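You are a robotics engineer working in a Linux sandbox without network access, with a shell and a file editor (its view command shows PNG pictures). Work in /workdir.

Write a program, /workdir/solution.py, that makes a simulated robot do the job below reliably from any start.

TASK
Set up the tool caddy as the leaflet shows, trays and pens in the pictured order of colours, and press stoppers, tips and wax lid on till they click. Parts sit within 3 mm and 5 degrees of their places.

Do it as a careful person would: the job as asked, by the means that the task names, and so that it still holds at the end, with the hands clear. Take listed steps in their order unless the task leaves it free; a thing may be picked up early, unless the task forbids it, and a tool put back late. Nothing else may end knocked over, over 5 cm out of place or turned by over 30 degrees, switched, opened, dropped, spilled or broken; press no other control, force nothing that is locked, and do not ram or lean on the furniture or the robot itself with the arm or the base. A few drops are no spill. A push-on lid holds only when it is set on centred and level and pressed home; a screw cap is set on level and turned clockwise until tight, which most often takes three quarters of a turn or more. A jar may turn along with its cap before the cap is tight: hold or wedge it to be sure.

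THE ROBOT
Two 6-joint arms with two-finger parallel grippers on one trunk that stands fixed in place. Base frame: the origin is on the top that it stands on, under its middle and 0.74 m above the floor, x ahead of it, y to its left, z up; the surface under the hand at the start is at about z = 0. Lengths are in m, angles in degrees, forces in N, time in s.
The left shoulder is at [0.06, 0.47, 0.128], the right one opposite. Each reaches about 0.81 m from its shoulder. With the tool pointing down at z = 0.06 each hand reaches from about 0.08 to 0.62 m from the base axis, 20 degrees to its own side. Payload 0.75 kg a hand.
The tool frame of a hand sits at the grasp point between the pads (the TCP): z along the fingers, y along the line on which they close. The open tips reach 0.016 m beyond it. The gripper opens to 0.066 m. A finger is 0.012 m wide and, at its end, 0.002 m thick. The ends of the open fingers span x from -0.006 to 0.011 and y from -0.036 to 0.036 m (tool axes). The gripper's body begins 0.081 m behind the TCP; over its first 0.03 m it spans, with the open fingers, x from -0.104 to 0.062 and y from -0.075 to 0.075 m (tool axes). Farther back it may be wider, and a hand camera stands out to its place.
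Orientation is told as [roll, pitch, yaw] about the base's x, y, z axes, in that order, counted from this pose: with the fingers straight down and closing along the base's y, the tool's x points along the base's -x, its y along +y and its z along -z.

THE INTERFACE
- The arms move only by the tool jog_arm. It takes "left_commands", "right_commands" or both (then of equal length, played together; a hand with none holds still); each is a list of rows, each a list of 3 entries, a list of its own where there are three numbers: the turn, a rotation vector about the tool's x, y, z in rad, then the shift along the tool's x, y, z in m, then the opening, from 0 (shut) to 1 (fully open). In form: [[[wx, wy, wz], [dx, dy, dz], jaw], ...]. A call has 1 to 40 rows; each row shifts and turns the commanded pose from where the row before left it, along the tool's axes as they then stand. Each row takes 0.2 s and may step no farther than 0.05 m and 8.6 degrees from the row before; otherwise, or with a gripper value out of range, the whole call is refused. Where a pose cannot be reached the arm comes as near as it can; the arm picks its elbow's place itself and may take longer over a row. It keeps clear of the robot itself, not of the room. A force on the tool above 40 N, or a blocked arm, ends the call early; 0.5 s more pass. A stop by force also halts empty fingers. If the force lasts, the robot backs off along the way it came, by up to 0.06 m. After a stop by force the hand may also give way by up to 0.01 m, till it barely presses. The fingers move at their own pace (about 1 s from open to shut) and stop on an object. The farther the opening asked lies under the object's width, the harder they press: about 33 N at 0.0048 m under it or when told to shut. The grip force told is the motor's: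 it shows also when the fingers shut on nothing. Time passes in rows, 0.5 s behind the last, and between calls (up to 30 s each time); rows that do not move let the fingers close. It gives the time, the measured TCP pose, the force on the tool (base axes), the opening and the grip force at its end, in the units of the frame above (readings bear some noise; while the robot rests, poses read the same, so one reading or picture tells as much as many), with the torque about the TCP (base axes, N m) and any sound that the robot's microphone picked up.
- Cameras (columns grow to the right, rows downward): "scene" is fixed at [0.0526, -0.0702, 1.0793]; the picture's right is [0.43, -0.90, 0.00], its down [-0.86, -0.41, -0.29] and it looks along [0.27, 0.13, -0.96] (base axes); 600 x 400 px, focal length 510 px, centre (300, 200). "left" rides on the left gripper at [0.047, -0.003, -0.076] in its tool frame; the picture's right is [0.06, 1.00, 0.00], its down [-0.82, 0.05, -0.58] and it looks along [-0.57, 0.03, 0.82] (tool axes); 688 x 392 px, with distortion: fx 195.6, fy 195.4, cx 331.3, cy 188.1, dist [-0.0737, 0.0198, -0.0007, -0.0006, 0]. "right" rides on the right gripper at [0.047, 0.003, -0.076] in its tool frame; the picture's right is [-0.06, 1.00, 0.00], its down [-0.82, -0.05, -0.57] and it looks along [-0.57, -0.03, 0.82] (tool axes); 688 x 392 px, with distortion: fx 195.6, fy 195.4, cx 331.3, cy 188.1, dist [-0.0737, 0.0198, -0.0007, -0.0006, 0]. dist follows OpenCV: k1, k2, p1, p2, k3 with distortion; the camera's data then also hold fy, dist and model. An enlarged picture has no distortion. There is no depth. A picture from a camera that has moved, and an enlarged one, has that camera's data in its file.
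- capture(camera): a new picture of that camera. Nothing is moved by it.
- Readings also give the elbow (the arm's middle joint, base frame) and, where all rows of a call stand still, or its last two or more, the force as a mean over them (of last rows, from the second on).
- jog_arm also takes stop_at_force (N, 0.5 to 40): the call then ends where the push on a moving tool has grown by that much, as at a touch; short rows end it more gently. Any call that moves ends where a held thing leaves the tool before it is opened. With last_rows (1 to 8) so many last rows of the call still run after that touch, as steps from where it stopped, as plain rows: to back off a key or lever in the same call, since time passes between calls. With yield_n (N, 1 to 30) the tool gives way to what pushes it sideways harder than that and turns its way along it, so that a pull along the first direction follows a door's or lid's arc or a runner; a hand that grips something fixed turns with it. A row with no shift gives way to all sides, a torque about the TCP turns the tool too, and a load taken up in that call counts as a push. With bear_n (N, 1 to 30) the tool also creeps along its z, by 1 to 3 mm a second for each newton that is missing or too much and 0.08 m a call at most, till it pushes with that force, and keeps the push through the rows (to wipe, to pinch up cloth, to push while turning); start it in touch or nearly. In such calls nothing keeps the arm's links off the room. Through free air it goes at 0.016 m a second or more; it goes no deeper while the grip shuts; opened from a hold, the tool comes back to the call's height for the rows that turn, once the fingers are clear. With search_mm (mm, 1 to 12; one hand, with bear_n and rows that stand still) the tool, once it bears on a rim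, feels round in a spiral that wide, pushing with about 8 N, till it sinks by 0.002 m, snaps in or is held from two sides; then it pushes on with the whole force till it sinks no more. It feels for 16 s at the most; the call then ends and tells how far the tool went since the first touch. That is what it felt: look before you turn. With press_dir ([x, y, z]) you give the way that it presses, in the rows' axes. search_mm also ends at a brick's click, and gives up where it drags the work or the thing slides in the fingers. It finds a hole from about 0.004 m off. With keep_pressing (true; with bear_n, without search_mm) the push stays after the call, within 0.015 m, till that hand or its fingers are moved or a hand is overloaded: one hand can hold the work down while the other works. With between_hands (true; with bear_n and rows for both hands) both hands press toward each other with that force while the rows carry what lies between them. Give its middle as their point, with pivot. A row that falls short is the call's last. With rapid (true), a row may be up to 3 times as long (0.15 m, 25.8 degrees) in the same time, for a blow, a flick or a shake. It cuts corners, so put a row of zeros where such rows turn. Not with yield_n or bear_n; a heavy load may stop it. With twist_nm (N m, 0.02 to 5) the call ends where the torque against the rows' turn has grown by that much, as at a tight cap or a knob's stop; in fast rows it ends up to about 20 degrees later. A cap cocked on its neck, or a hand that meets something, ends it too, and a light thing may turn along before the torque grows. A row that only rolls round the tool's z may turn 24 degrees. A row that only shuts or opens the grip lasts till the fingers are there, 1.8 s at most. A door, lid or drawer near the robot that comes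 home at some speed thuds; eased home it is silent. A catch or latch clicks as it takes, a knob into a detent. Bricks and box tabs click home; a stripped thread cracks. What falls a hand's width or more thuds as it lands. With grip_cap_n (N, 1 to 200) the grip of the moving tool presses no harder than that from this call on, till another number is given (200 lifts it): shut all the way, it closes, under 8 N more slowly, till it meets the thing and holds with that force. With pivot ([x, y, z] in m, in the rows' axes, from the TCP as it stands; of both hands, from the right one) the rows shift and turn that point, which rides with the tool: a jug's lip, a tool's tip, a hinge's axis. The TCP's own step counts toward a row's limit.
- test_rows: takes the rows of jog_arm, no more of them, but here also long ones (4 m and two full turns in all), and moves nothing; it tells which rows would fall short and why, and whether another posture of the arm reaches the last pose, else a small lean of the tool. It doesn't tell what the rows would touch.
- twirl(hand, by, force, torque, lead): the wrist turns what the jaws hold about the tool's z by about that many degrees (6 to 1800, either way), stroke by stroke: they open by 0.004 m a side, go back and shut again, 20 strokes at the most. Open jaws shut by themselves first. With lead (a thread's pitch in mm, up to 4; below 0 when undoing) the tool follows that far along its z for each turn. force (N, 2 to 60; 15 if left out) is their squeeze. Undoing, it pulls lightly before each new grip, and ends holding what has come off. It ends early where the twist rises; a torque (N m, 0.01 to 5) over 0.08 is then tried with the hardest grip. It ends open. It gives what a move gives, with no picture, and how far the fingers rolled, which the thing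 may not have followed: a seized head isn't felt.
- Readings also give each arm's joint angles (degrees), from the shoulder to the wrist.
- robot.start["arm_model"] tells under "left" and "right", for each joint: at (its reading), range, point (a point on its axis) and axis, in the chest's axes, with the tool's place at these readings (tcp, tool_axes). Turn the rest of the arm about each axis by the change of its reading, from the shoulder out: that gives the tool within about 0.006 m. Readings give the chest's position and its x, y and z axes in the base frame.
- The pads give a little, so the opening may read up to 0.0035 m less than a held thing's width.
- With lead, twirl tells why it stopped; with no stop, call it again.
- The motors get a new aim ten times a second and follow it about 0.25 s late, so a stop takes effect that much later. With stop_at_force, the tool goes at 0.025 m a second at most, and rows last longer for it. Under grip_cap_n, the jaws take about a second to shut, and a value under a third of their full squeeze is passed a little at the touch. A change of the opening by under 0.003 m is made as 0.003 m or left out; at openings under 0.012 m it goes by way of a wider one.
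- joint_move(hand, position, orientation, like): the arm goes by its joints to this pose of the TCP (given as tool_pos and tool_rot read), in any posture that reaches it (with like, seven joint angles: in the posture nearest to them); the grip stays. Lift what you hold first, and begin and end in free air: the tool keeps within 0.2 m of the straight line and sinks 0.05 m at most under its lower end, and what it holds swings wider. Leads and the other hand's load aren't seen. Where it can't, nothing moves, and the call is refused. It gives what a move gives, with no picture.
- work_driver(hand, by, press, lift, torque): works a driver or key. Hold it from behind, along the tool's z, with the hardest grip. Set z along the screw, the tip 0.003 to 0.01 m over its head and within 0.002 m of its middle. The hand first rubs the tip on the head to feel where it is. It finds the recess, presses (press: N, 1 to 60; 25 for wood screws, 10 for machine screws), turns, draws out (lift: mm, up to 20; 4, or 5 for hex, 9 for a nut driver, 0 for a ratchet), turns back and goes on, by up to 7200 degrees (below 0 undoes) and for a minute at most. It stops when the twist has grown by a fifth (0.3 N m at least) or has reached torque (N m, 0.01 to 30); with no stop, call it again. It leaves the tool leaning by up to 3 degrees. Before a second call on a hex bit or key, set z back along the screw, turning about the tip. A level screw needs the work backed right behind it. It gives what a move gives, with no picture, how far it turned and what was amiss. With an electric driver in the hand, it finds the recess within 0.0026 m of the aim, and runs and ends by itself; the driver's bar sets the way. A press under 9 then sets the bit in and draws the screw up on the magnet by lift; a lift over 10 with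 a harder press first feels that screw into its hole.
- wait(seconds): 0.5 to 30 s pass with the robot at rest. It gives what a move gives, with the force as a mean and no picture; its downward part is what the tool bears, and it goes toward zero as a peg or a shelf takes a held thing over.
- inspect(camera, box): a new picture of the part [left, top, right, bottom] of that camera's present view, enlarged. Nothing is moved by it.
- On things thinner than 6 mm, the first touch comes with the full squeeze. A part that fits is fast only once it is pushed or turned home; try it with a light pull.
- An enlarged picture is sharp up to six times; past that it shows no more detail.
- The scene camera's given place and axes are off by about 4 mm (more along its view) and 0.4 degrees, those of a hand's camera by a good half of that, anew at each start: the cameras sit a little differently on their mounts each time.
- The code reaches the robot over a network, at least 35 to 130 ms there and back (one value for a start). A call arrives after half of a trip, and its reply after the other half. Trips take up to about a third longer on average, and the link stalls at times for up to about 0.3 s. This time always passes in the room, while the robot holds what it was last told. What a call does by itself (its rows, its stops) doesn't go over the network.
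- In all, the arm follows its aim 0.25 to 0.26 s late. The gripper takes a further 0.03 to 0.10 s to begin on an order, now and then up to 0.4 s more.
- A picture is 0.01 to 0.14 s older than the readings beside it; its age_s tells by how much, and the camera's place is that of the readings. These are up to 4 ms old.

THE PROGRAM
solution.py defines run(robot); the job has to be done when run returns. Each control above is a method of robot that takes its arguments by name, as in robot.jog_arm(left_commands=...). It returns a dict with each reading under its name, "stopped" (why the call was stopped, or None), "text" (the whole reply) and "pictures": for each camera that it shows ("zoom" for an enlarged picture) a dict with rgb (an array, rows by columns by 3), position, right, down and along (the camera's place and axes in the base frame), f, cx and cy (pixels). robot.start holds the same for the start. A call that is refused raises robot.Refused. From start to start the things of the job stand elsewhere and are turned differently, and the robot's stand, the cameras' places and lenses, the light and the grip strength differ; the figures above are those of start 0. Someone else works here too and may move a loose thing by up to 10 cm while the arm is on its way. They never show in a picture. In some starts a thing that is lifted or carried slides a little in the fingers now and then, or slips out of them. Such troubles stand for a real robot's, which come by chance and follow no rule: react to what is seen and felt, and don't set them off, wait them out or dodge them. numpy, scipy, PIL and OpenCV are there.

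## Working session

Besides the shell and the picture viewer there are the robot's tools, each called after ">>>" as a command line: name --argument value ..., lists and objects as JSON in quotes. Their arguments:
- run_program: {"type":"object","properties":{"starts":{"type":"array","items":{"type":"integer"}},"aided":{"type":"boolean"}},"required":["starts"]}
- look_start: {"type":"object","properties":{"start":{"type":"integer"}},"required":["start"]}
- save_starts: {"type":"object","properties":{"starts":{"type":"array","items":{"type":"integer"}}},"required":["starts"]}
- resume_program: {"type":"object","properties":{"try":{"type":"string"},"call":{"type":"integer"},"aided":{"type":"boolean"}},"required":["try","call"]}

Start 0 reads:
t: 0.0
left_tool_pos: [0.3606, 0.2128, 0.2167]
left_tool_rot: [0.6, 0.6, 0.0]
left_wrist_force: [0.0, -0.4, 0.1]
left_ft_torque: [-0.03, 0.0, 0.02]
left_grip_width: 0.0659
left_grip_force: 0.1
left_joint angles: [40.6, 7.6, 0.0, 82.6, 0.0, 90.6, 40.5]
left_elbow: [0.1351, 0.4061, 0.4182]
right_tool_pos: [0.2835, -0.0627, 0.2576]
right_tool_rot: [-0.8, 0.4, 0.0]
right_wrist_force: [-0.1, -0.5, -0.4]
right_ft_torque: [-0.04, 0.03, 0.03]
right_grip_width: 0.0659
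right_grip_force: 0.1
right_joint angles: [61.2, 24.6, 0.0, 49.7, 0.0, 106.6, 61.2]
right_elbow: [0.146, -0.313, 0.3759]
chest position: [-0.0001, 0.0, 0.1281]
chest axes: [[1.0, 0.0, 0.0], [0.0, 1.0, 0.0], [0.0, 0.0, 1.0]]
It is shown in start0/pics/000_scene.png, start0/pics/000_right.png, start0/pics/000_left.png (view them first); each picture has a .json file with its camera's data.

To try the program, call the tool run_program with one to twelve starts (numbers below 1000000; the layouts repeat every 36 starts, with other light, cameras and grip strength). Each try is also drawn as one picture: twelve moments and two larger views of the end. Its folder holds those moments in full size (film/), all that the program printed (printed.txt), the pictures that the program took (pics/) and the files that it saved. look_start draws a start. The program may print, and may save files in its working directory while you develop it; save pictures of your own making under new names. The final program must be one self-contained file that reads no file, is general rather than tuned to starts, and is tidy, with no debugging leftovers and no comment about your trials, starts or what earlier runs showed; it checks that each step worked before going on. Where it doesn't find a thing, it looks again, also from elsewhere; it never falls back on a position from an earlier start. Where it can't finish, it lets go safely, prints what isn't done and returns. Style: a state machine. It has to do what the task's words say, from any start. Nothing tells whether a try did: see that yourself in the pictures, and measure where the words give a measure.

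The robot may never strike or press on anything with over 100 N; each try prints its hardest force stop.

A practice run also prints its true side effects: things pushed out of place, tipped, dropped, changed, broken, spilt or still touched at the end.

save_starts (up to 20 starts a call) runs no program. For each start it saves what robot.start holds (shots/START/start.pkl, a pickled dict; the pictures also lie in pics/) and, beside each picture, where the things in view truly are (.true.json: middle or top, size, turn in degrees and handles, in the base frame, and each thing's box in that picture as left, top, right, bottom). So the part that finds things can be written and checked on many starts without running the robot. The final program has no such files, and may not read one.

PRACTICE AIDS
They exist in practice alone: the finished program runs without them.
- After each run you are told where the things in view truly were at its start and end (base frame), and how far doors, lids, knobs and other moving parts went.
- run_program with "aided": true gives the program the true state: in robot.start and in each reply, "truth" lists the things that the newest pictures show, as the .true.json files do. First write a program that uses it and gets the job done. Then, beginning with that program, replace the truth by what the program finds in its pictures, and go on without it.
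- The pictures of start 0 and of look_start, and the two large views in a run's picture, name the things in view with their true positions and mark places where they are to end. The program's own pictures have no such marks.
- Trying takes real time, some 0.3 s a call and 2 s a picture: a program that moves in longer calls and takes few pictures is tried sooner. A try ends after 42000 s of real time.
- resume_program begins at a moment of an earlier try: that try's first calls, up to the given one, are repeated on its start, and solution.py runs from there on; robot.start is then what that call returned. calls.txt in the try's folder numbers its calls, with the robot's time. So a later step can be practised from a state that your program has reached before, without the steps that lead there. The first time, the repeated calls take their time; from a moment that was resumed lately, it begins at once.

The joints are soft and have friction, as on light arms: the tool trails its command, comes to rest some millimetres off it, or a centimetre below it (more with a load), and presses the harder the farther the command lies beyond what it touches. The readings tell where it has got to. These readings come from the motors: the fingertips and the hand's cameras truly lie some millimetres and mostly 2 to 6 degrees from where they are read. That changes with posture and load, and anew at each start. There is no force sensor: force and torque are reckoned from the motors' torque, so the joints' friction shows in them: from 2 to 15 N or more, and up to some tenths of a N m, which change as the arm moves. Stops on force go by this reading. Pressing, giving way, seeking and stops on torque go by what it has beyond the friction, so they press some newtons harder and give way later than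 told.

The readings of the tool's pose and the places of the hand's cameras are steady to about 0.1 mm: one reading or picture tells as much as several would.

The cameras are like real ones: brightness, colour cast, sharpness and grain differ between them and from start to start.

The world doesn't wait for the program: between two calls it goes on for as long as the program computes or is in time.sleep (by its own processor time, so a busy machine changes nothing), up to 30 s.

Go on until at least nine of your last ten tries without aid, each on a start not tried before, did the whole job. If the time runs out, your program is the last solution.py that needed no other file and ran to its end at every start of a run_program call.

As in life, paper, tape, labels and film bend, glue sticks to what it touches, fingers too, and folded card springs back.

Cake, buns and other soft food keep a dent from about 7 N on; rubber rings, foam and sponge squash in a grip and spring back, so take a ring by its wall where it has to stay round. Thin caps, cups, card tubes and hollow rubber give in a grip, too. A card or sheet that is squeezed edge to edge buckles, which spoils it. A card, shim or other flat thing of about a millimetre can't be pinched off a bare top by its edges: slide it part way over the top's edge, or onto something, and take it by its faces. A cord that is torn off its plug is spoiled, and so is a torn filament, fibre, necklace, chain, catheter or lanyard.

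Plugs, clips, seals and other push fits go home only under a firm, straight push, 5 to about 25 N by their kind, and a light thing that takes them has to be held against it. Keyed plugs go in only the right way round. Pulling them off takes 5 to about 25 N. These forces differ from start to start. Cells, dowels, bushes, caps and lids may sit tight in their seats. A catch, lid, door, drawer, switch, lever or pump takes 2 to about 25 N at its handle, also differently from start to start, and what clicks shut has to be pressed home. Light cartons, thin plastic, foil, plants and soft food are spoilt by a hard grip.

```bash
cd /workdir; ls -laR . | head -50; cat start0/pics/*.json; nproc; python3 -V
```

```text
.:
total 16
drwxr-xr-x  4 agent agent 4096 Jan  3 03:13 .
drwxr-xr-x 22 root  root  4096 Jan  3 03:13 ..
drwxr-xr-x  2 agent agent 4096 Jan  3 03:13 pics
drwxr-xr-x  3 agent agent 4096 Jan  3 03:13 start0

./pics:
total 8
drwxr-xr-x 2 agent agent 4096 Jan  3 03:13 .
drwxr-xr-x 4 agent agent 4096 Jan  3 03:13 ..

./start0:
total 12
drwxr-xr-x 3 agent agent 4096 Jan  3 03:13 .
drwxr-xr-x 4 agent agent 4096 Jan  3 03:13 ..
drwxr-xr-x 2 agent agent 4096 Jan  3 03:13 pics

./start0/pics:
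total 1124
drwxr-xr-x 2 agent agent   4096 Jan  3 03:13 .
drwxr-xr-x 3 agent agent   4096 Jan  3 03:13 ..
-rw-r--r-- 1 agent agent    278 Jan  1  1970 000_left.json
-rw-r--r-- 1 agent agent 390401 Jan  1  1970 000_left.png
-rw-r--r-- 1 agent agent    279 Jan  1  1970 000_right.json
-rw-r--r-- 1 agent agent 382046 Jan  1  1970 000_right.png
-rw-r--r-- 1 agent agent    198 Jan  1  1970 000_scene.json
-rw-r--r-- 1 agent agent 351703 Jan  1  1970 000_scene.png
{"position": [0.3145, 0.2085, 0.2927], "right": [-0.0585, 0.9982, 0.0104], "down": [0.8217, 0.0423, 0.5684], "along": [0.5669, 0.0418, -0.8227], "f": 195.6, "cx": 331.3, "cy": 188.1, "fy": 195.4, "dist": [-0.0737, 0.0198, -0.0007, -0.0006, 0], "model": "radial", "age_s": 0.138}{"position": [0.2365, -0.0598, 0.3347], "right": [0.0604, 0.9981, -0.0137], "down": [0.82, -0.0418, 0.5708], "along": [0.5692, -0.0457, -0.8209], "f": 195.6, "cx": 331.3, "cy": 188.1, "fy": 195.4, "dist": [-0.0737, 0.0198, -0.0007, -0.0006, 0], "model": "radial", "age_s": 0.112}{"position": [0.0526, -0.0702, 1.0793], "right": [0.4268, -0.9043, 0.0], "down": [-0.8646, -0.4081, -0.2932], "along": [0.2652, 0.1252, -0.956], "f": 510.4, "cx": 300.0, "cy": 200.0, "age_s": 0.108}2
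Python 3.13.15
```

View /workdir/start0/pics/000_scene.png

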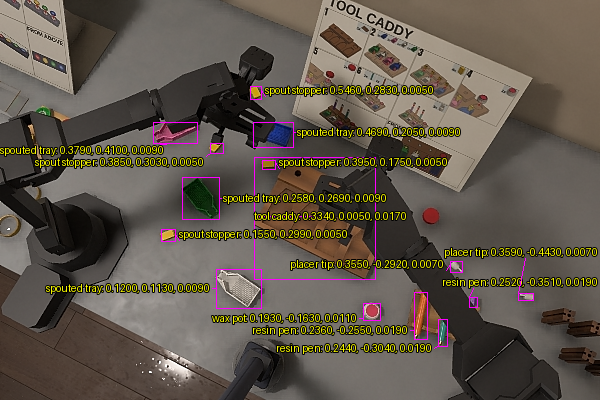

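View /workdir/start0/pics/000_right.png

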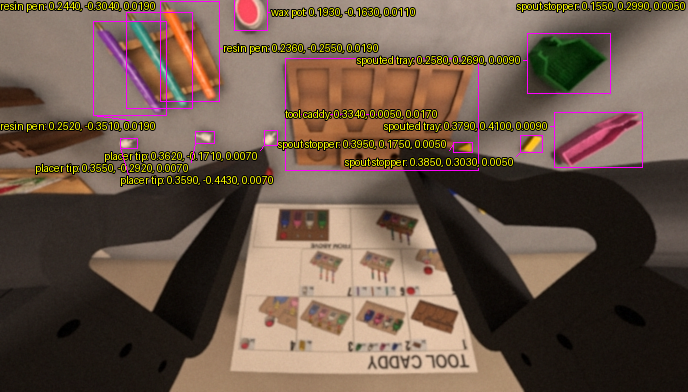

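View /workdir/start0/pics/000_left.png

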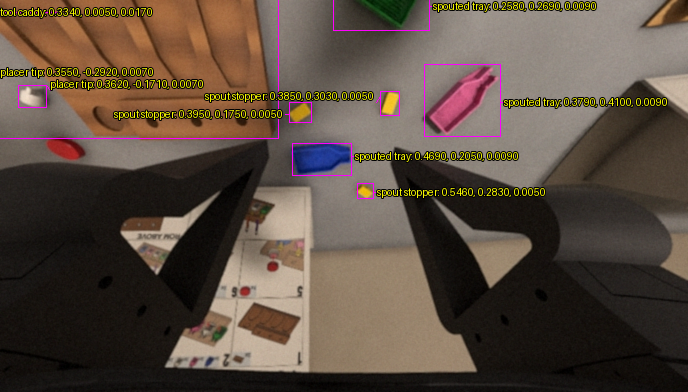

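>>> save_starts --starts '[0,1,2,3,4,5,6,7,8,9,10,11,12,13,14,15,16,17,18,19]'

```text
shots/0: start.pkl, pics/000_scene.true.json, pics/000_right.true.json, pics/000_left.true.json
shots/1: start.pkl, pics/000_scene.true.json, pics/000_right.true.json, pics/000_left.true.json
shots/2: start.pkl, pics/000_scene.true.json, pics/000_right.true.json, pics/000_left.true.json
shots/3: start.pkl, pics/000_scene.true.json, pics/000_right.true.json, pics/000_left.true.json
shots/4: start.pkl, pics/000_scene.true.json, pics/000_right.true.json, pics/000_left.true.json
shots/5: start.pkl, pics/000_scene.true.json, pics/000_right.true.json, pics/000_left.true.json
shots/6: start.pkl, pics/000_scene.true.json, pics/000_right.true.json, pics/000_left.true.json
shots/7: start.pkl, pics/000_scene.true.json, pics/000_right.true.json, pics/000_left.true.json
shots/8: start.pkl, pics/000_scene.true.json, pics/000_right.true.json, pics/000_left.true.json
shots/9: start.pkl, pics/000_scene.true.json, pics/000_right.true.json, pics/000_left.true.json
shots/10: start.pkl, pics/000_scene.true.json, pics/000_right.true.json, pics/000_left.true.json
shots/11: start.pkl, pics/000_scene.true.json, pics/000_right.true.json, pics/000_left.true.json
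shots/12: start.pkl, pics/000_scene.true.json, pics/000_right.true.json, pics/000_left.true.json
shots/13: start.pkl, pics/000_scene.true.json, pics/000_right.true.json, pics/000_left.true.json
shots/14: start.pkl, pics/000_scene.true.json, pics/000_right.true.json, pics/000_left.true.json
shots/15: start.pkl, pics/000_scene.true.json, pics/000_right.true.json, pics/000_left.true.json
shots/16: start.pkl, pics/000_scene.true.json, pics/000_right.true.json, pics/000_left.true.json
shots/17: start.pkl, pics/000_scene.true.json, pics/000_right.true.json, pics/000_left.true.json
shots/18: start.pkl, pics/000_scene.true.json, pics/000_right.true.json, pics/000_left.true.json
shots/19: start.pkl, pics/000_scene.true.json, pics/000_right.true.json, pics/000_left.true.json
```

>>> look_start --start 1

```text
t: 0.0
left_tool_pos: [0.3704, 0.1955, 0.2171]
left_tool_rot: [0.6, 0.5, 0.0]
left_wrist_force: [-1.3, 1.0, -0.8]
left_ft_torque: [-0.04, -0.03, 0.04]
left_grip_width: 0.066
left_grip_force: 0.0
left_joint angles: [41.5, 11.3, 0.0, 77.5, -0.1, 92.0, 41.5]
left_elbow: [0.148, 0.3921, 0.4109]
right_tool_pos: [0.3336, -0.1198, 0.246]
right_tool_rot: [-0.6, 0.6, 0.1]
right_wrist_force: [-0.4, 0.3, -0.9]
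right_ft_torque: [0.02, 0.0, 0.0]
right_grip_width: 0.066
right_grip_force: 0.2
right_joint angles: [51.9, 18.6, 0.0, 61.4, 0.1, 100.9, 51.8]
right_elbow: [0.154, -0.35, 0.3941]
chest position: [-0.0, -0.0002, 0.1279]
chest axes: [[1.0, 0.0004, 0.0], [-0.0004, 1.0, 0.0], [0.0, 0.0, 1.0]]
pictures: runs/002_start1/pics/000_scene.png, runs/002_start1/pics/000_right.png, runs/002_start1/pics/000_left.png
```

```bash
cd /workdir; ls -R shots/0; cat shots/0/pics/000_scene.true.json; echo; python3 -c "
import pickle
d=pickle.load(open('shots/0/start.pkl','rb'))
for k,v in d.items():
    if k=='pictures':
        for c,p in v.items(): print(c,{a:(b if a!='rgb' else b.shape) for a,b in p.items()})
    else: print(k,':',v)
"
```

```text
shots/0:
pics
start.pkl

shots/0/pics:
000_left.json
000_left.png
000_left.true.json
000_right.json
000_right.png
000_right.true.json
000_scene.json
000_scene.png
000_scene.true.json
{"time_s": 0.0, "things": [{"name": "tool caddy", "centre": [0.334, 0.005, 0.017], "size": [0.264, 0.166, 0.034], "yaw": -91.0, "tilt": 0, "foot_top_z": [0.0, 0.034], "box": [254, 157, 375, 279]}, {"name": "spouted tray", "centre": [0.258, 0.269, 0.009], "size": [0.045, 0.092, 0.017], "yaw": 154.0, "tilt": 0, "foot_top_z": [0.0, 0.017], "box": [182, 177, 219, 219]}, {"name": "spouted tray", "centre": [0.12, 0.113, 0.009], "size": [0.045, 0.092, 0.017], "yaw": -9.0, "tilt": 0, "foot_top_z": [0.0, 0.017], "box": [216, 269, 261, 308]}, {"name": "spouted tray", "centre": [0.379, 0.41, 0.009], "size": [0.045, 0.092, 0.017], "yaw": 52.0, "tilt": 0, "foot_top_z": [0.0, 0.017], "box": [153, 122, 197, 143]}, {"name": "spouted tray", "centre": [0.469, 0.205, 0.009], "size": [0.045, 0.092, 0.017], "yaw": 5.0, "tilt": 0, "foot_top_z": [0.0, 0.017], "box": [253, 122, 293, 147]},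 {"name": "resin pen", "centre": [0.252, -0.351, 0.019], "size": [0.014, 0.014, 0.112], "yaw": -80.0, "tilt": 90, "foot_top_z": [0.011, 0.027], "box": [469, 297, 477, 307]}, {"name": "resin pen", "centre": [0.236, -0.255, 0.019], "size": [0.014, 0.014, 0.112], "yaw": -80.0, "tilt": 90, "foot_top_z": [0.011, 0.027], "box": [414, 292, 427, 339]}, {"name": "resin pen", "centre": [0.244, -0.304, 0.019], "size": [0.014, 0.014, 0.112], "yaw": -80.0, "tilt": 90, "foot_top_z": [0.011, 0.027], "box": [438, 319, 447, 346]}, {"name": "wax pot", "centre": [0.193, -0.163, 0.011], "size": [0.034, 0.034, 0.021], "yaw": 42.0, "tilt": 0, "foot_top_z": [0.0, 0.021], "box": [363, 303, 380, 320]}, {"name": "spout stopper", "centre": [0.385, 0.303, 0.005], "size": [0.016, 0.01, 0.028], "yaw": 79.0, "tilt": 90, "foot_top_z": [0.0, 0.01], "box": [210, 143, 223, 153]}, {"name": "spout stopper", "centre": [0.155, 0.299, 0.005], "size": [0.016, 0.01, 0.028], "yaw": -133.0, "tilt": 90, "foot_top_z": [0.0, 0.01], "box": [161, 229, 175, 241]}, {"name": "spout stopper", "centre": [0.546, 0.283, 0.005], "size": [0.016, 0.01, 0.028], "yaw": -39.0, "tilt": 90, "foot_top_z": [0.0, 0.01], "box": [250, 86, 261, 99]}, {"name": "spout stopper", "centre": [0.395, 0.175, 0.005], "size": [0.016, 0.01, 0.028], "yaw": 30.0, "tilt": 90, "foot_top_z": [0.0, 0.01], "box": [262, 160, 275, 169]}, {"name": "placer tip", "centre": [0.362, -0.171, 0.007], "size": [0.014, 0.014, 0.026], "yaw": 131.0, "tilt": 90, "foot_top_z": [0.0, 0.014]}, {"name": "placer tip", "centre": [0.355, -0.292, 0.007], "size": [0.014, 0.014, 0.026], "yaw": -114.0, "tilt": 90, "foot_top_z": [0.0, 0.014], "box": [450, 261, 462, 272]}, {"name": "placer tip", "centre": [0.359, -0.443, 0.007], "size": [0.014, 0.014, 0.026], "yaw": 107.0, "tilt": 90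, "foot_top_z": [0.0, 0.014], "box": [518, 293, 533, 300]}]}
stopped : None
text : t: 0.0
left_tool_pos: [0.3606, 0.2128, 0.2167]
left_tool_rot: [0.6, 0.6, 0.0]
left_wrist_force: [0.0, -0.4, 0.1]
left_ft_torque: [-0.03, 0.0, 0.02]
left_grip_width: 0.0659
left_grip_force: 0.1
left_joint angles: [40.6, 7.6, 0.0, 82.6, 0.0, 90.6, 40.5]
left_elbow: [0.1351, 0.4061, 0.4182]
right_tool_pos: [0.2835, -0.0627, 0.2576]
right_tool_rot: [-0.8, 0.4, 0.0]
right_wrist_force: [-0.1, -0.5, -0.4]
right_ft_torque: [-0.04, 0.03, 0.03]
right_grip_width: 0.0659
right_grip_force: 0.1
right_joint angles: [61.2, 24.6, 0.0, 49.7, 0.0, 106.6, 61.2]
right_elbow: [0.146, -0.313, 0.3759]
chest position: [-0.0001, 0.0, 0.1281]
chest axes: [[1.0, 0.0, 0.0], [0.0, 1.0, 0.0], [0.0, 0.0, 1.0]]
t : 0.0
left_tool_pos : [0.3606, 0.2128, 0.2167]
left_tool_rot : [0.6, 0.6, 0.0]
left_wrist_force : [0.0, -0.4, 0.1]
left_ft_torque : [-0.03, 0.0, 0.02]
left_grip_width : 0.0659
left_grip_force : 0.1
left_joint angles : [40.6, 7.6, 0.0, 82.6, 0.0, 90.6, 40.5]
left_elbow : [0.1351, 0.4061, 0.4182]
right_tool_pos : [0.2835, -0.0627, 0.2576]
right_tool_rot : [-0.8, 0.4, 0.0]
right_wrist_force : [-0.1, -0.5, -0.4]
right_ft_torque : [-0.04, 0.03, 0.03]
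right_grip_width : 0.0659
right_grip_force : 0.1
right_joint angles : [61.2, 24.6, 0.0, 49.7, 0.0, 106.6, 61.2]
right_elbow : [0.146, -0.313, 0.3759]
chest position : [-0.0001, 0.0, 0.1281]
chest axes : [[1.0, 0.0, 0.0], [0.0, 1.0, 0.0], [0.0, 0.0, 1.0]]
scene {'position': array([ 0.0526, -0.0702,  1.0793]), 'right': array([ 0.4268, -0.9043,  0.    ]), 'down': array([-0.8646, -0.4081, -0.2932]), 'along': array([ 0.2652,  0.1252, -0.956 ]), 'f': 510.4, 'cx': 300.0, 'cy': 200.0, 'age_s': 0.108, 'rgb': (400, 600, 3)}
right {'position': array([ 0.2365, -0.0598,  0.3347]), 'right': array([ 0.0604,  0.9981, -0.0137]), 'down': array([ 0.82  , -0.0418,  0.5708]), 'along': array([ 0.5692, -0.0457, -0.8209]), 'f': 195.6, 'cx': 331.3, 'cy': 188.1, 'fy': 195.4, 'dist': array([-0.0737,  0.0198, -0.0007, -0.0006,  0.    ]), 'model': 'radial', 'age_s': 0.112, 'rgb': (392, 688, 3)}
left {'position': array([0.3145, 0.2085, 0.2927]), 'right': array([-0.0585,  0.9982,  0.0104]), 'down': array([0.8217, 0.0423, 0.5684]), 'along': array([ 0.5669,  0.0418, -0.8227]), 'f': 195.6, 'cx': 331.3, 'cy': 188.1, 'fy': 195.4, 'dist': array([-0.0737,  0.0198, -0.0007, -0.0006,  0.    ]), 'model': 'radial', 'age_s': 0.138, 'rgb': (392, 688, 3)}
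arm_model : {'left': {'at': [40.56, 7.58, 0.0, 82.65, -0.03, 90.62, 40.48], 'range': [[-175.0, 175.0], [-104.0, 70.0], [0.0, 0.0], [2.0, 178.0], [-175.0, 175.0], [-105.0, 126.0], [-175.0, 175.0]], 'point': [[0.06, 0.47, -0.048], [0.06, 0.47, 0.0], [0.06, 0.47, 0.0], [0.1349, 0.4059, 0.2896], [0.2869, 0.2759, 0.2888], [0.3628, 0.2108, 0.2884], [0.3617, 0.2119, 0.1837]], 'axis': [[0.0, 0.0, -1.0], [0.6502, 0.7598, 0.0], [0.0, 0.0, 0.0], [0.6502, 0.7598, 0.0], [-0.7598, 0.6502, 0.0039], [0.6502, 0.7598, 0.0005], [0.0108, -0.0099, 0.9999]], 'slides': [False, False, False, False, False, False, False], 'tcp': [0.3607, 0.2128, 0.0887], 'tool_axes': [[-1.0, 0.0005, 0.0101], [0.0006, 1.0, 0.0099], [-0.01, 0.0099, -0.9999]]}, 'right': {'at': [61.23, 24.56, 0.0, 49.69, 0.03, 106.65, 61.2], 'range': [[-175.0, 175.0], [-104.0, 70.0], [0.0, 0.0], [2.0, 178.0], [-175.0, 175.0], [-105.0, 126.0], [-175.0, 175.0]], 'point': [[0.06, -0.47, -0.048], [0.06, -0.47, 0.0], [0.06, -0.47, 0.0], [0.1461, -0.3132, 0.2481], [0.2387, -0.1445, 0.3024], [0.285, -0.0601, 0.3295], [0.2842, -0.0615, 0.2248]], 'axis': [[0.0, 0.0, 1.0], [-0.8766, 0.4812, 0.0], [0.0, 0.0, 0.0], [-0.8766, 0.4812, 0.0], [0.4632, 0.8437, 0.2714], [-0.8767, 0.4811, 0.0005], [-0.008, -0.0136, -0.9999]], 'slides': [False, False, False, False, False, False, False], 'tcp': [0.2835, -0.0628, 0.1298], 'tool_axes': [[-1.0, 0.0001, 0.0072], [0.0, 0.9999, -0.0136], [-0.0072, -0.0136, -0.9999]]}}
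```

>>> save_starts --starts '[20,21,22,23,24,25,26,27,28,29,30,31,32,33,34,35]'

```text
shots/20: start.pkl, pics/000_scene.true.json, pics/000_right.true.json, pics/000_left.true.json
shots/21: start.pkl, pics/000_scene.true.json, pics/000_right.true.json, pics/000_left.true.json
shots/22: start.pkl, pics/000_scene.true.json, pics/000_right.true.json, pics/000_left.true.json
shots/23: start.pkl, pics/000_scene.true.json, pics/000_right.true.json, pics/000_left.true.json
shots/24: start.pkl, pics/000_scene.true.json, pics/000_right.true.json, pics/000_left.true.json
shots/25: start.pkl, pics/000_scene.true.json, pics/000_right.true.json, pics/000_left.true.json
shots/26: start.pkl, pics/000_scene.true.json, pics/000_right.true.json, pics/000_left.true.json
shots/27: start.pkl, pics/000_scene.true.json, pics/000_right.true.json, pics/000_left.true.json
shots/28: start.pkl, pics/000_scene.true.json, pics/000_right.true.json, pics/000_left.true.json
shots/29: start.pkl, pics/000_scene.true.json, pics/000_right.true.json, pics/000_left.true.json
shots/30: start.pkl, pics/000_scene.true.json, pics/000_right.true.json, pics/000_left.true.json
shots/31: start.pkl, pics/000_scene.true.json, pics/000_right.true.json, pics/000_left.true.json
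shots/32: start.pkl, pics/000_scene.true.json, pics/000_right.true.json, pics/000_left.true.json
shots/33: start.pkl, pics/000_scene.true.json, pics/000_right.true.json, pics/000_left.true.json
shots/34: start.pkl, pics/000_scene.true.json, pics/000_right.true.json, pics/000_left.true.json
shots/35: start.pkl, pics/000_scene.true.json, pics/000_right.true.json, pics/000_left.true.json
```

```bash
cd /workdir; mkdir -p v; cat > mont.py <<'E'
import pickle,numpy as np,cv2,sys
def load(i): return pickle.load(open(f'shots/{i}/start.pkl','rb'))
if __name__=='__main__':
  for k in range(4):
    ims=[load(i)['pictures']['scene']['rgb'] for i in range(9*k,9*k+9)]
    m=np.vstack([np.hstack(ims[3*r:3*r+3]) for r in range(3)])
    cv2.imwrite(f'v/m{k}.png',m[...,::-1])
E
python3 mont.py
```

```text
(no output)
```

View /workdir/v/m0.png

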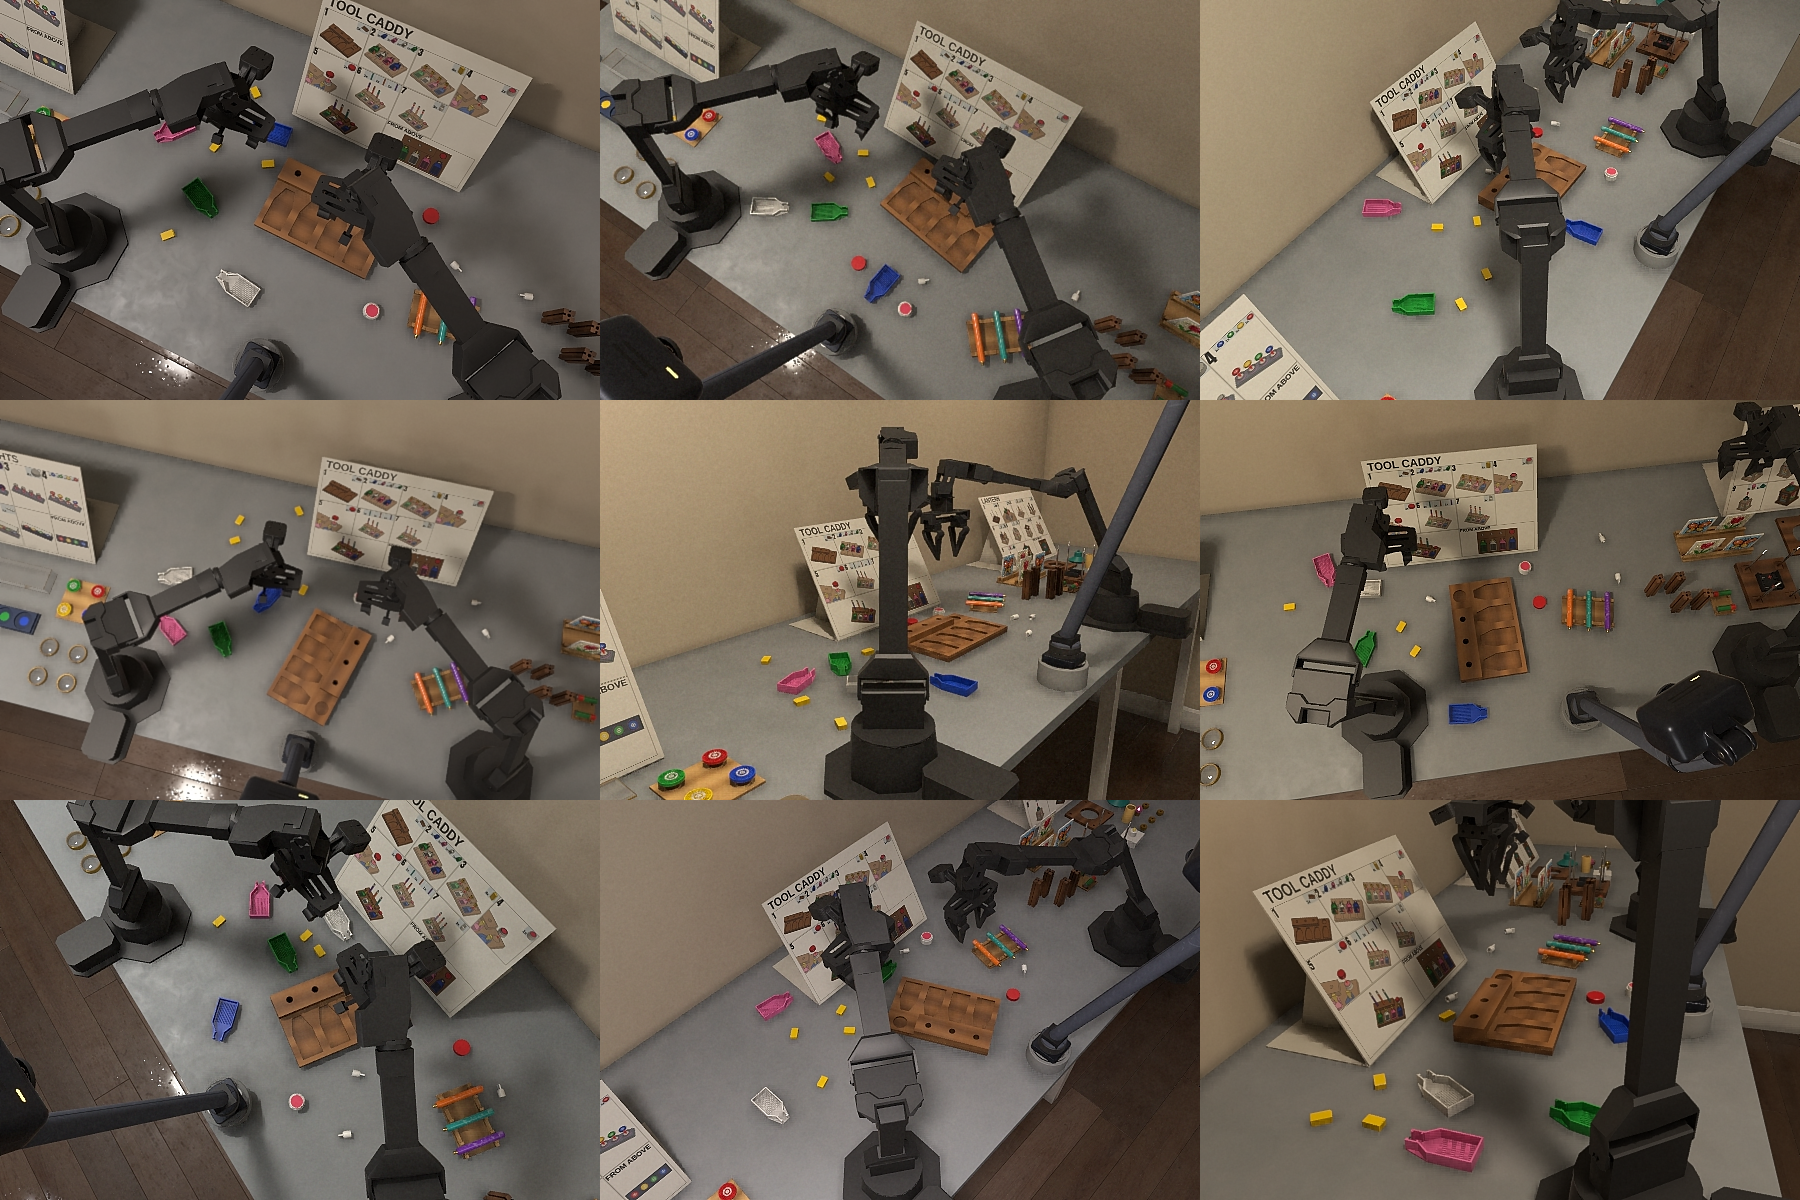

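View /workdir/v/m1.png

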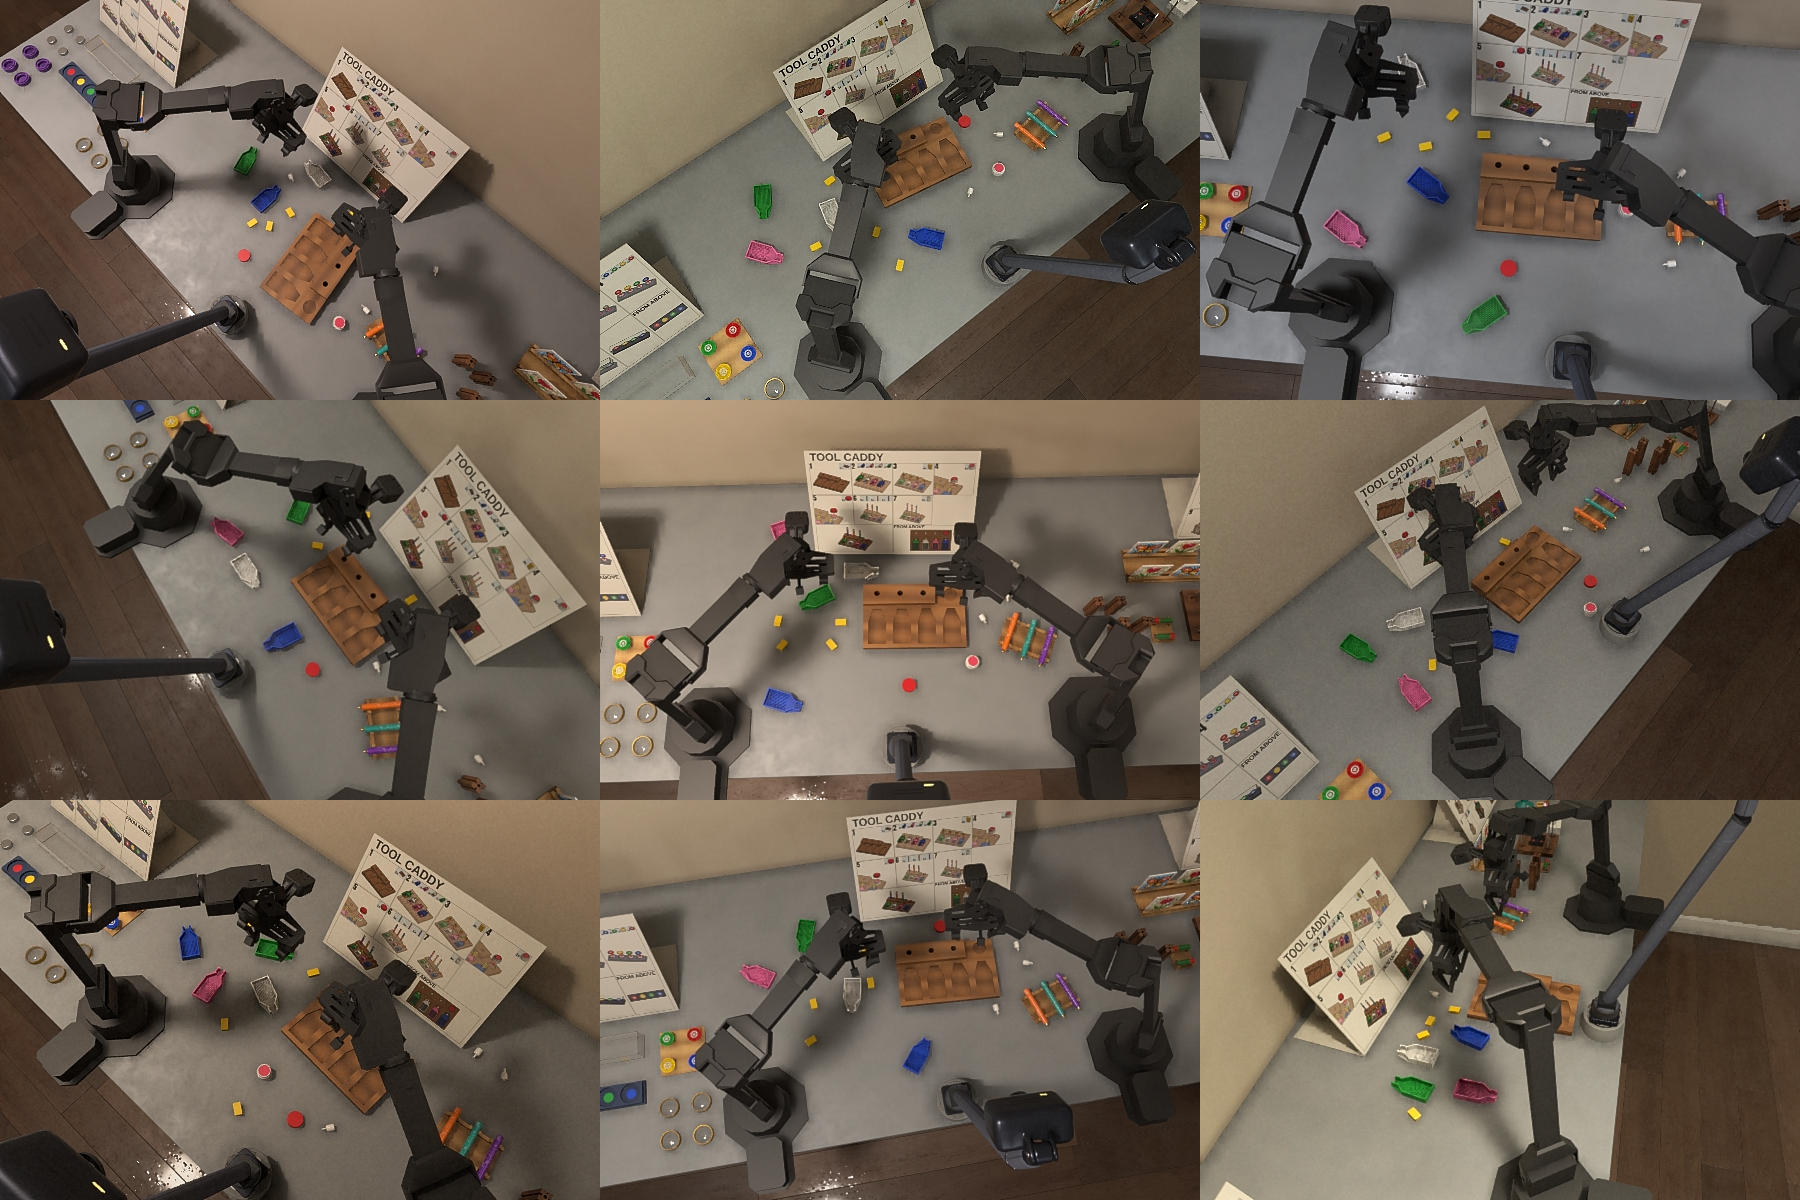

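```bash
cd /workdir; cat > truthlist.py <<'E'
import json,glob,numpy as np
from mont import load
def truth(i):
    out={}
    for c in ['scene','left','right']:
        for t in json.load(open(f'shots/{i}/pics/000_{c}.true.json'))['things']:
            out[(t['name'],tuple(t['centre']))]=t
    return list(out.values())
if __name__=='__main__':
  names={}
  for i in range(36):
    T=truth(i); d=load(i)
    c=[t for t in T if t['name']=='tool caddy'][0]
    p=[t for t in T if t['name']=='resin pen']
    print(i,len(T),'caddy',c['centre'],c['yaw'],'pen',p[0]['centre'] if p else None,p[0]['yaw'] if p else None,'cam',d['pictures']['scene']['position'],d['pictures']['scene']['f'],d['arm_model']['left']['point'][1],d['arm_model']['right']['point'][1])
    for t in T: names.setdefault(t['name'],[]).append(t)
  for n,l in names.items():
    C=np.array([t['centre'] for t in l]);print(n,len(l),C.min(0),C.max(0),set(tuple(t['size']) for t in l),set(t['tilt'] for t in l), set(k for t in l for k in t))
E
python3 truthlist.py
```

```text
0 16 caddy [0.334, 0.005, 0.017] -91.0 pen [0.252, -0.351, 0.019] -80.0 cam [ 0.0526 -0.0702  1.0793] 510.4 [0.06, 0.47, 0.0] [0.06, -0.47, 0.0]
1 16 caddy [0.377, -0.056, 0.017] -99.0 pen [0.222, -0.356, 0.019] -52.0 cam [ 3.0000e-04 -1.8290e-01  1.0355e+00] 435.5 [0.06, 0.47, 0.0] [0.06, -0.47, 0.0]
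2 16 caddy [0.349, -0.027, 0.017] -92.0 pen [0.242, -0.365, 0.019] -89.0 cam [-0.1215  0.8495  1.0516] 549.5 [0.06, 0.47, 0.0] [0.06, -0.47, 0.0]
3 16 caddy [0.226, -0.001, 0.017] 165.0 pen [0.264, -0.363, 0.019] -60.0 cam [-0.0811 -0.0246  1.4324] 549.5 [0.06, 0.47, 0.0] [0.06, -0.47, 0.0]
4 16 caddy [0.314, -0.059, 0.017] -90.0 pen [0.417, -0.405, 0.019] -63.0 cam [-0.4031  1.019   0.4873] 549.5 [0.06, 0.47, 0.0] [0.06, -0.47, 0.0]
5 16 caddy [0.241, 0.197, 0.017] 1.0 pen [0.239, -0.12, 0.019] -102.0 cam [-0.1769  0.2388  1.1974] 486.0 [0.06, 0.47, 0.0] [0.06, -0.47, 0.0]
6 16 caddy [0.312, 0.035, 0.017] -11.0 pen [0.379, -0.352, 0.019] -104.0 cam [ 0.0587 -0.1749  1.0676] 500.9 [0.06, 0.47, 0.0] [0.06, -0.47, 0.0]
7 16 caddy [0.258, 0.087, 0.017] 28.0 pen [0.283, -0.238, 0.019] -101.0 cam [-0.2221  0.7202  1.1626] 549.5 [0.06, 0.47, 0.0] [0.06, -0.47, 0.0]
8 16 caddy [0.28, 0.03, 0.017] -90.0 pen [0.226, -0.301, 0.019] -100.0 cam [0.0869 0.8728 0.4771] 540.9 [0.06, 0.47, 0.0] [0.06, -0.47, 0.0]
9 16 caddy [0.25, -0.067, 0.017] -172.0 pen [0.236, -0.4, 0.019] -105.0 cam [ 0.06   -0.1937  1.0916] 394.4 [0.06, 0.47, 0.0] [0.06, -0.47, 0.0]
10 16 caddy [0.365, -0.003, 0.017] -100.0 pen [0.242, -0.397, 0.019] -82.0 cam [-0.0695  0.3815  1.4007] 549.5 [0.06, 0.47, 0.0] [0.06, -0.47, 0.0]
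11 16 caddy [0.33, 0.08, 0.017] -90.0 pen [0.314, -0.307, 0.019] -85.0 cam [0.0337 0.1405 1.1094] 528.3 [0.06, 0.47, 0.0] [0.06, -0.47, 0.0]
12 16 caddy [0.342, -0.012, 0.017] -87.0 pen [0.226, -0.35, 0.019] -117.0 cam [ 0.0562 -0.2256  1.1035] 454.6 [0.06, 0.47, 0.0] [0.06, -0.47, 0.0]
13 16 caddy [0.331, -0.042, 0.017] -91.0 pen [0.24, -0.375, 0.019] -114.0 cam [-0.0972  0.0103  1.3792] 549.5 [0.06, 0.47, 0.0] [0.06, -0.47, 0.0]
14 16 caddy [0.28, 0.03, 0.017] -90.0 pen [0.257, -0.319, 0.019] -90.0 cam [-0.1955  0.6778  1.2388] 549.5 [0.06, 0.47, 0.0] [0.06, -0.47, 0.0]
15 16 caddy [0.349, 0.023, 0.017] -95.0 pen [0.349, -0.349, 0.019] -84.0 cam [-0.008  -0.1477  1.0789] 497.7 [0.06, 0.47, 0.0] [0.06, -0.47, 0.0]
16 16 caddy [0.34, -0.045, 0.017] -94.0 pen [0.23, -0.35, 0.019] -73.0 cam [-0.1617  0.1703  1.3901] 549.5 [0.06, 0.47, 0.0] [0.06, -0.47, 0.0]
17 16 caddy [0.2, -0.035, 0.017] 180.0 pen [0.31, -0.416, 0.019] -108.0 cam [0.0373 0.9435 1.0128] 549.5 [0.06, 0.47, 0.0] [0.06, -0.47, 0.0]
18 16 caddy [0.299, -0.049, 0.017] -9.0 pen [0.226, -0.383, 0.019] -89.0 cam [ 0.0671 -0.2384  1.0365] 413.8 [0.06, 0.47, 0.0] [0.06, -0.47, 0.0]
19 16 caddy [0.33, -0.02, 0.017] -90.0 pen [0.307, -0.369, 0.019] -90.0 cam [-0.1617  0.0273  1.4162] 549.5 [0.06, 0.47, 0.0] [0.06, -0.47, 0.0]
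20 16 caddy [0.33, -0.02, 0.017] -90.0 pen [0.213, -0.346, 0.019] -107.0 cam [-0.1119  0.2054  1.4246] 549.5 [0.06, 0.47, 0.0] [0.06, -0.47, 0.0]
21 16 caddy [0.234, -0.029, 0.017] -89.0 pen [0.287, -0.411, 0.019] -96.0 cam [-0.249   0.6949  0.4436] 549.5 [0.06, 0.47, 0.0] [0.06, -0.47, 0.0]
22 16 caddy [0.345, -0.023, 0.017] -93.0 pen [0.361, -0.376, 0.019] -69.0 cam [-0.0053 -0.2645  1.0441] 519.7 [0.06, 0.47, 0.0] [0.06, -0.47, 0.0]
23 16 caddy [0.333, 0.081, 0.017] -88.0 pen [0.406, -0.236, 0.019] -58.0 cam [-0.0803 -0.1551  1.4826] 543.1 [0.06, 0.47, 0.0] [0.06, -0.47, 0.0]
24 16 caddy [0.33, -0.02, 0.017] -90.0 pen [0.2, -0.379, 0.019] -120.0 cam [-0.2366  0.0283  1.4084] 549.5 [0.06, 0.47, 0.0] [0.06, -0.47, 0.0]
25 16 caddy [0.271, -0.004, 0.017] -163.0 pen [0.291, -0.392, 0.019] -87.0 cam [-0.3268  0.8717  1.0678] 549.5 [0.06, 0.47, 0.0] [0.06, -0.47, 0.0]
26 16 caddy [0.33, -0.02, 0.017] -90.0 pen [0.306, -0.329, 0.019] -109.0 cam [-0.3277 -0.6067  1.1437] 549.5 [0.06, 0.47, 0.0] [0.06, -0.47, 0.0]
27 16 caddy [0.33, -0.02, 0.017] -90.0 pen [0.307, -0.369, 0.019] -90.0 cam [-0.4292 -1.0994  1.2318] 549.5 [0.06, 0.47, 0.0] [0.06, -0.47, 0.0]
28 16 caddy [0.271, -0.004, 0.017] -90.0 pen [0.232, -0.362, 0.019] -84.0 cam [-0.4814  0.8114  1.489 ] 549.5 [0.06, 0.47, 0.0] [0.06, -0.47, 0.0]
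29 16 caddy [0.311, 0.01, 0.017] 178.0 pen [0.27, -0.316, 0.019] -94.0 cam [-0.1628  0.1816  1.3425] 549.5 [0.06, 0.47, 0.0] [0.06, -0.47, 0.0]
30 16 caddy [0.374, -0.029, 0.017] 96.0 pen [0.277, -0.389, 0.019] -99.0 cam [-0.0153 -0.1794  1.0301] 489.5 [0.06, 0.47, 0.0] [0.06, -0.47, 0.0]
31 16 caddy [0.4, 0.008, 0.017] -88.0 pen [0.316, -0.393, 0.019] -109.0 cam [-0.0202 -0.1876  1.0608] 417.6 [0.06, 0.47, 0.0] [0.06, -0.47, 0.0]
32 16 caddy [0.33, 0.03, 0.017] -90.0 pen [0.298, -0.33, 0.019] -85.0 cam [-0.0712  0.1571  1.4435] 549.5 [0.06, 0.47, 0.0] [0.06, -0.47, 0.0]
33 16 caddy [0.33, -0.02, 0.017] -90.0 pen [0.216, -0.369, 0.019] -56.0 cam [-0.0727 -0.1189  1.4623] 549.5 [0.06, 0.47, 0.0] [0.06, -0.47, 0.0]
34 16 caddy [0.329, -0.013, 0.017] -95.0 pen [0.341, -0.385, 0.019] -83.0 cam [-0.0662 -0.753   1.1427] 541.6 [0.06, 0.47, 0.0] [0.06, -0.47, 0.0]
35 16 caddy [0.33, -0.02, 0.017] -90.0 pen [0.312, -0.418, 0.019] -94.0 cam [-0.1191 -0.3552  1.3819] 549.5 [0.06, 0.47, 0.0] [0.06, -0.47, 0.0]
tool caddy 36 [ 0.2   -0.067  0.017] [0.4   0.197 0.017] {(0.264, 0.166, 0.034)} {0} {'size', 'centre', 'box', 'tilt', 'foot_top_z', 'name', 'yaw'}
spouted tray 143 [ 0.03  -0.048  0.009] [0.626 0.608 0.009] {(0.045, 0.092, 0.017)} {0} {'size', 'centre', 'box', 'tilt', 'foot_top_z', 'name', 'yaw'}
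resin pen 108 [ 0.16  -0.418  0.019] [ 0.417 -0.024  0.019] {(0.014, 0.014, 0.112)} {90} {'size', 'centre', 'box', 'tilt', 'foot_top_z', 'name', 'yaw'}
wax pot 36 [ 0.082 -0.221  0.011] [0.474 0.122 0.011] {(0.034, 0.034, 0.021)} {0} {'size', 'centre', 'box', 'tilt', 'foot_top_z', 'name', 'yaw'}
spout stopper 142 [ 0.036 -0.087  0.005] [0.653 0.704 0.005] {(0.016, 0.01, 0.028)} {90} {'size', 'centre', 'box', 'tilt', 'foot_top_z', 'name', 'yaw'}
placer tip 105 [ 0.085 -0.482  0.007] [0.597 0.333 0.007] {(0.014, 0.014, 0.026)} {90} {'size', 'centre', 'box', 'tilt', 'foot_top_z', 'name', 'yaw'}
wax pot lid 6 [ 0.168 -0.211  0.006] [0.471 0.049 0.006] {(0.035, 0.035, 0.011)} {0} {'size', 'centre', 'box', 'tilt', 'foot_top_z', 'name', 'yaw'}
```

```bash
cd /workdir; cat > solution.py <<'E'
import numpy as np, cv2
def run(robot):
    print(robot.start.keys())
    print(robot.start.get('truth'))
    for i,b in enumerate([[200,445-400,390,165],[205,60,300,100],[290,60,385,100],[205,90,300,130],[290,90,385,130],[205,120,300,160],[285,120,380,160],[260,180,370,255],[400,205,470,275],[160,280,210,320],[355,245,390,280],[240,155,285,185],[170,210,250,260]]):
        r=robot.inspect(camera='scene',box=b)
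        if i==0: print(r['text'], {k:(v if k!='rgb' else v.shape) for k,v in r['pictures']['zoom'].items()})
E
```

```text
(no output)
```

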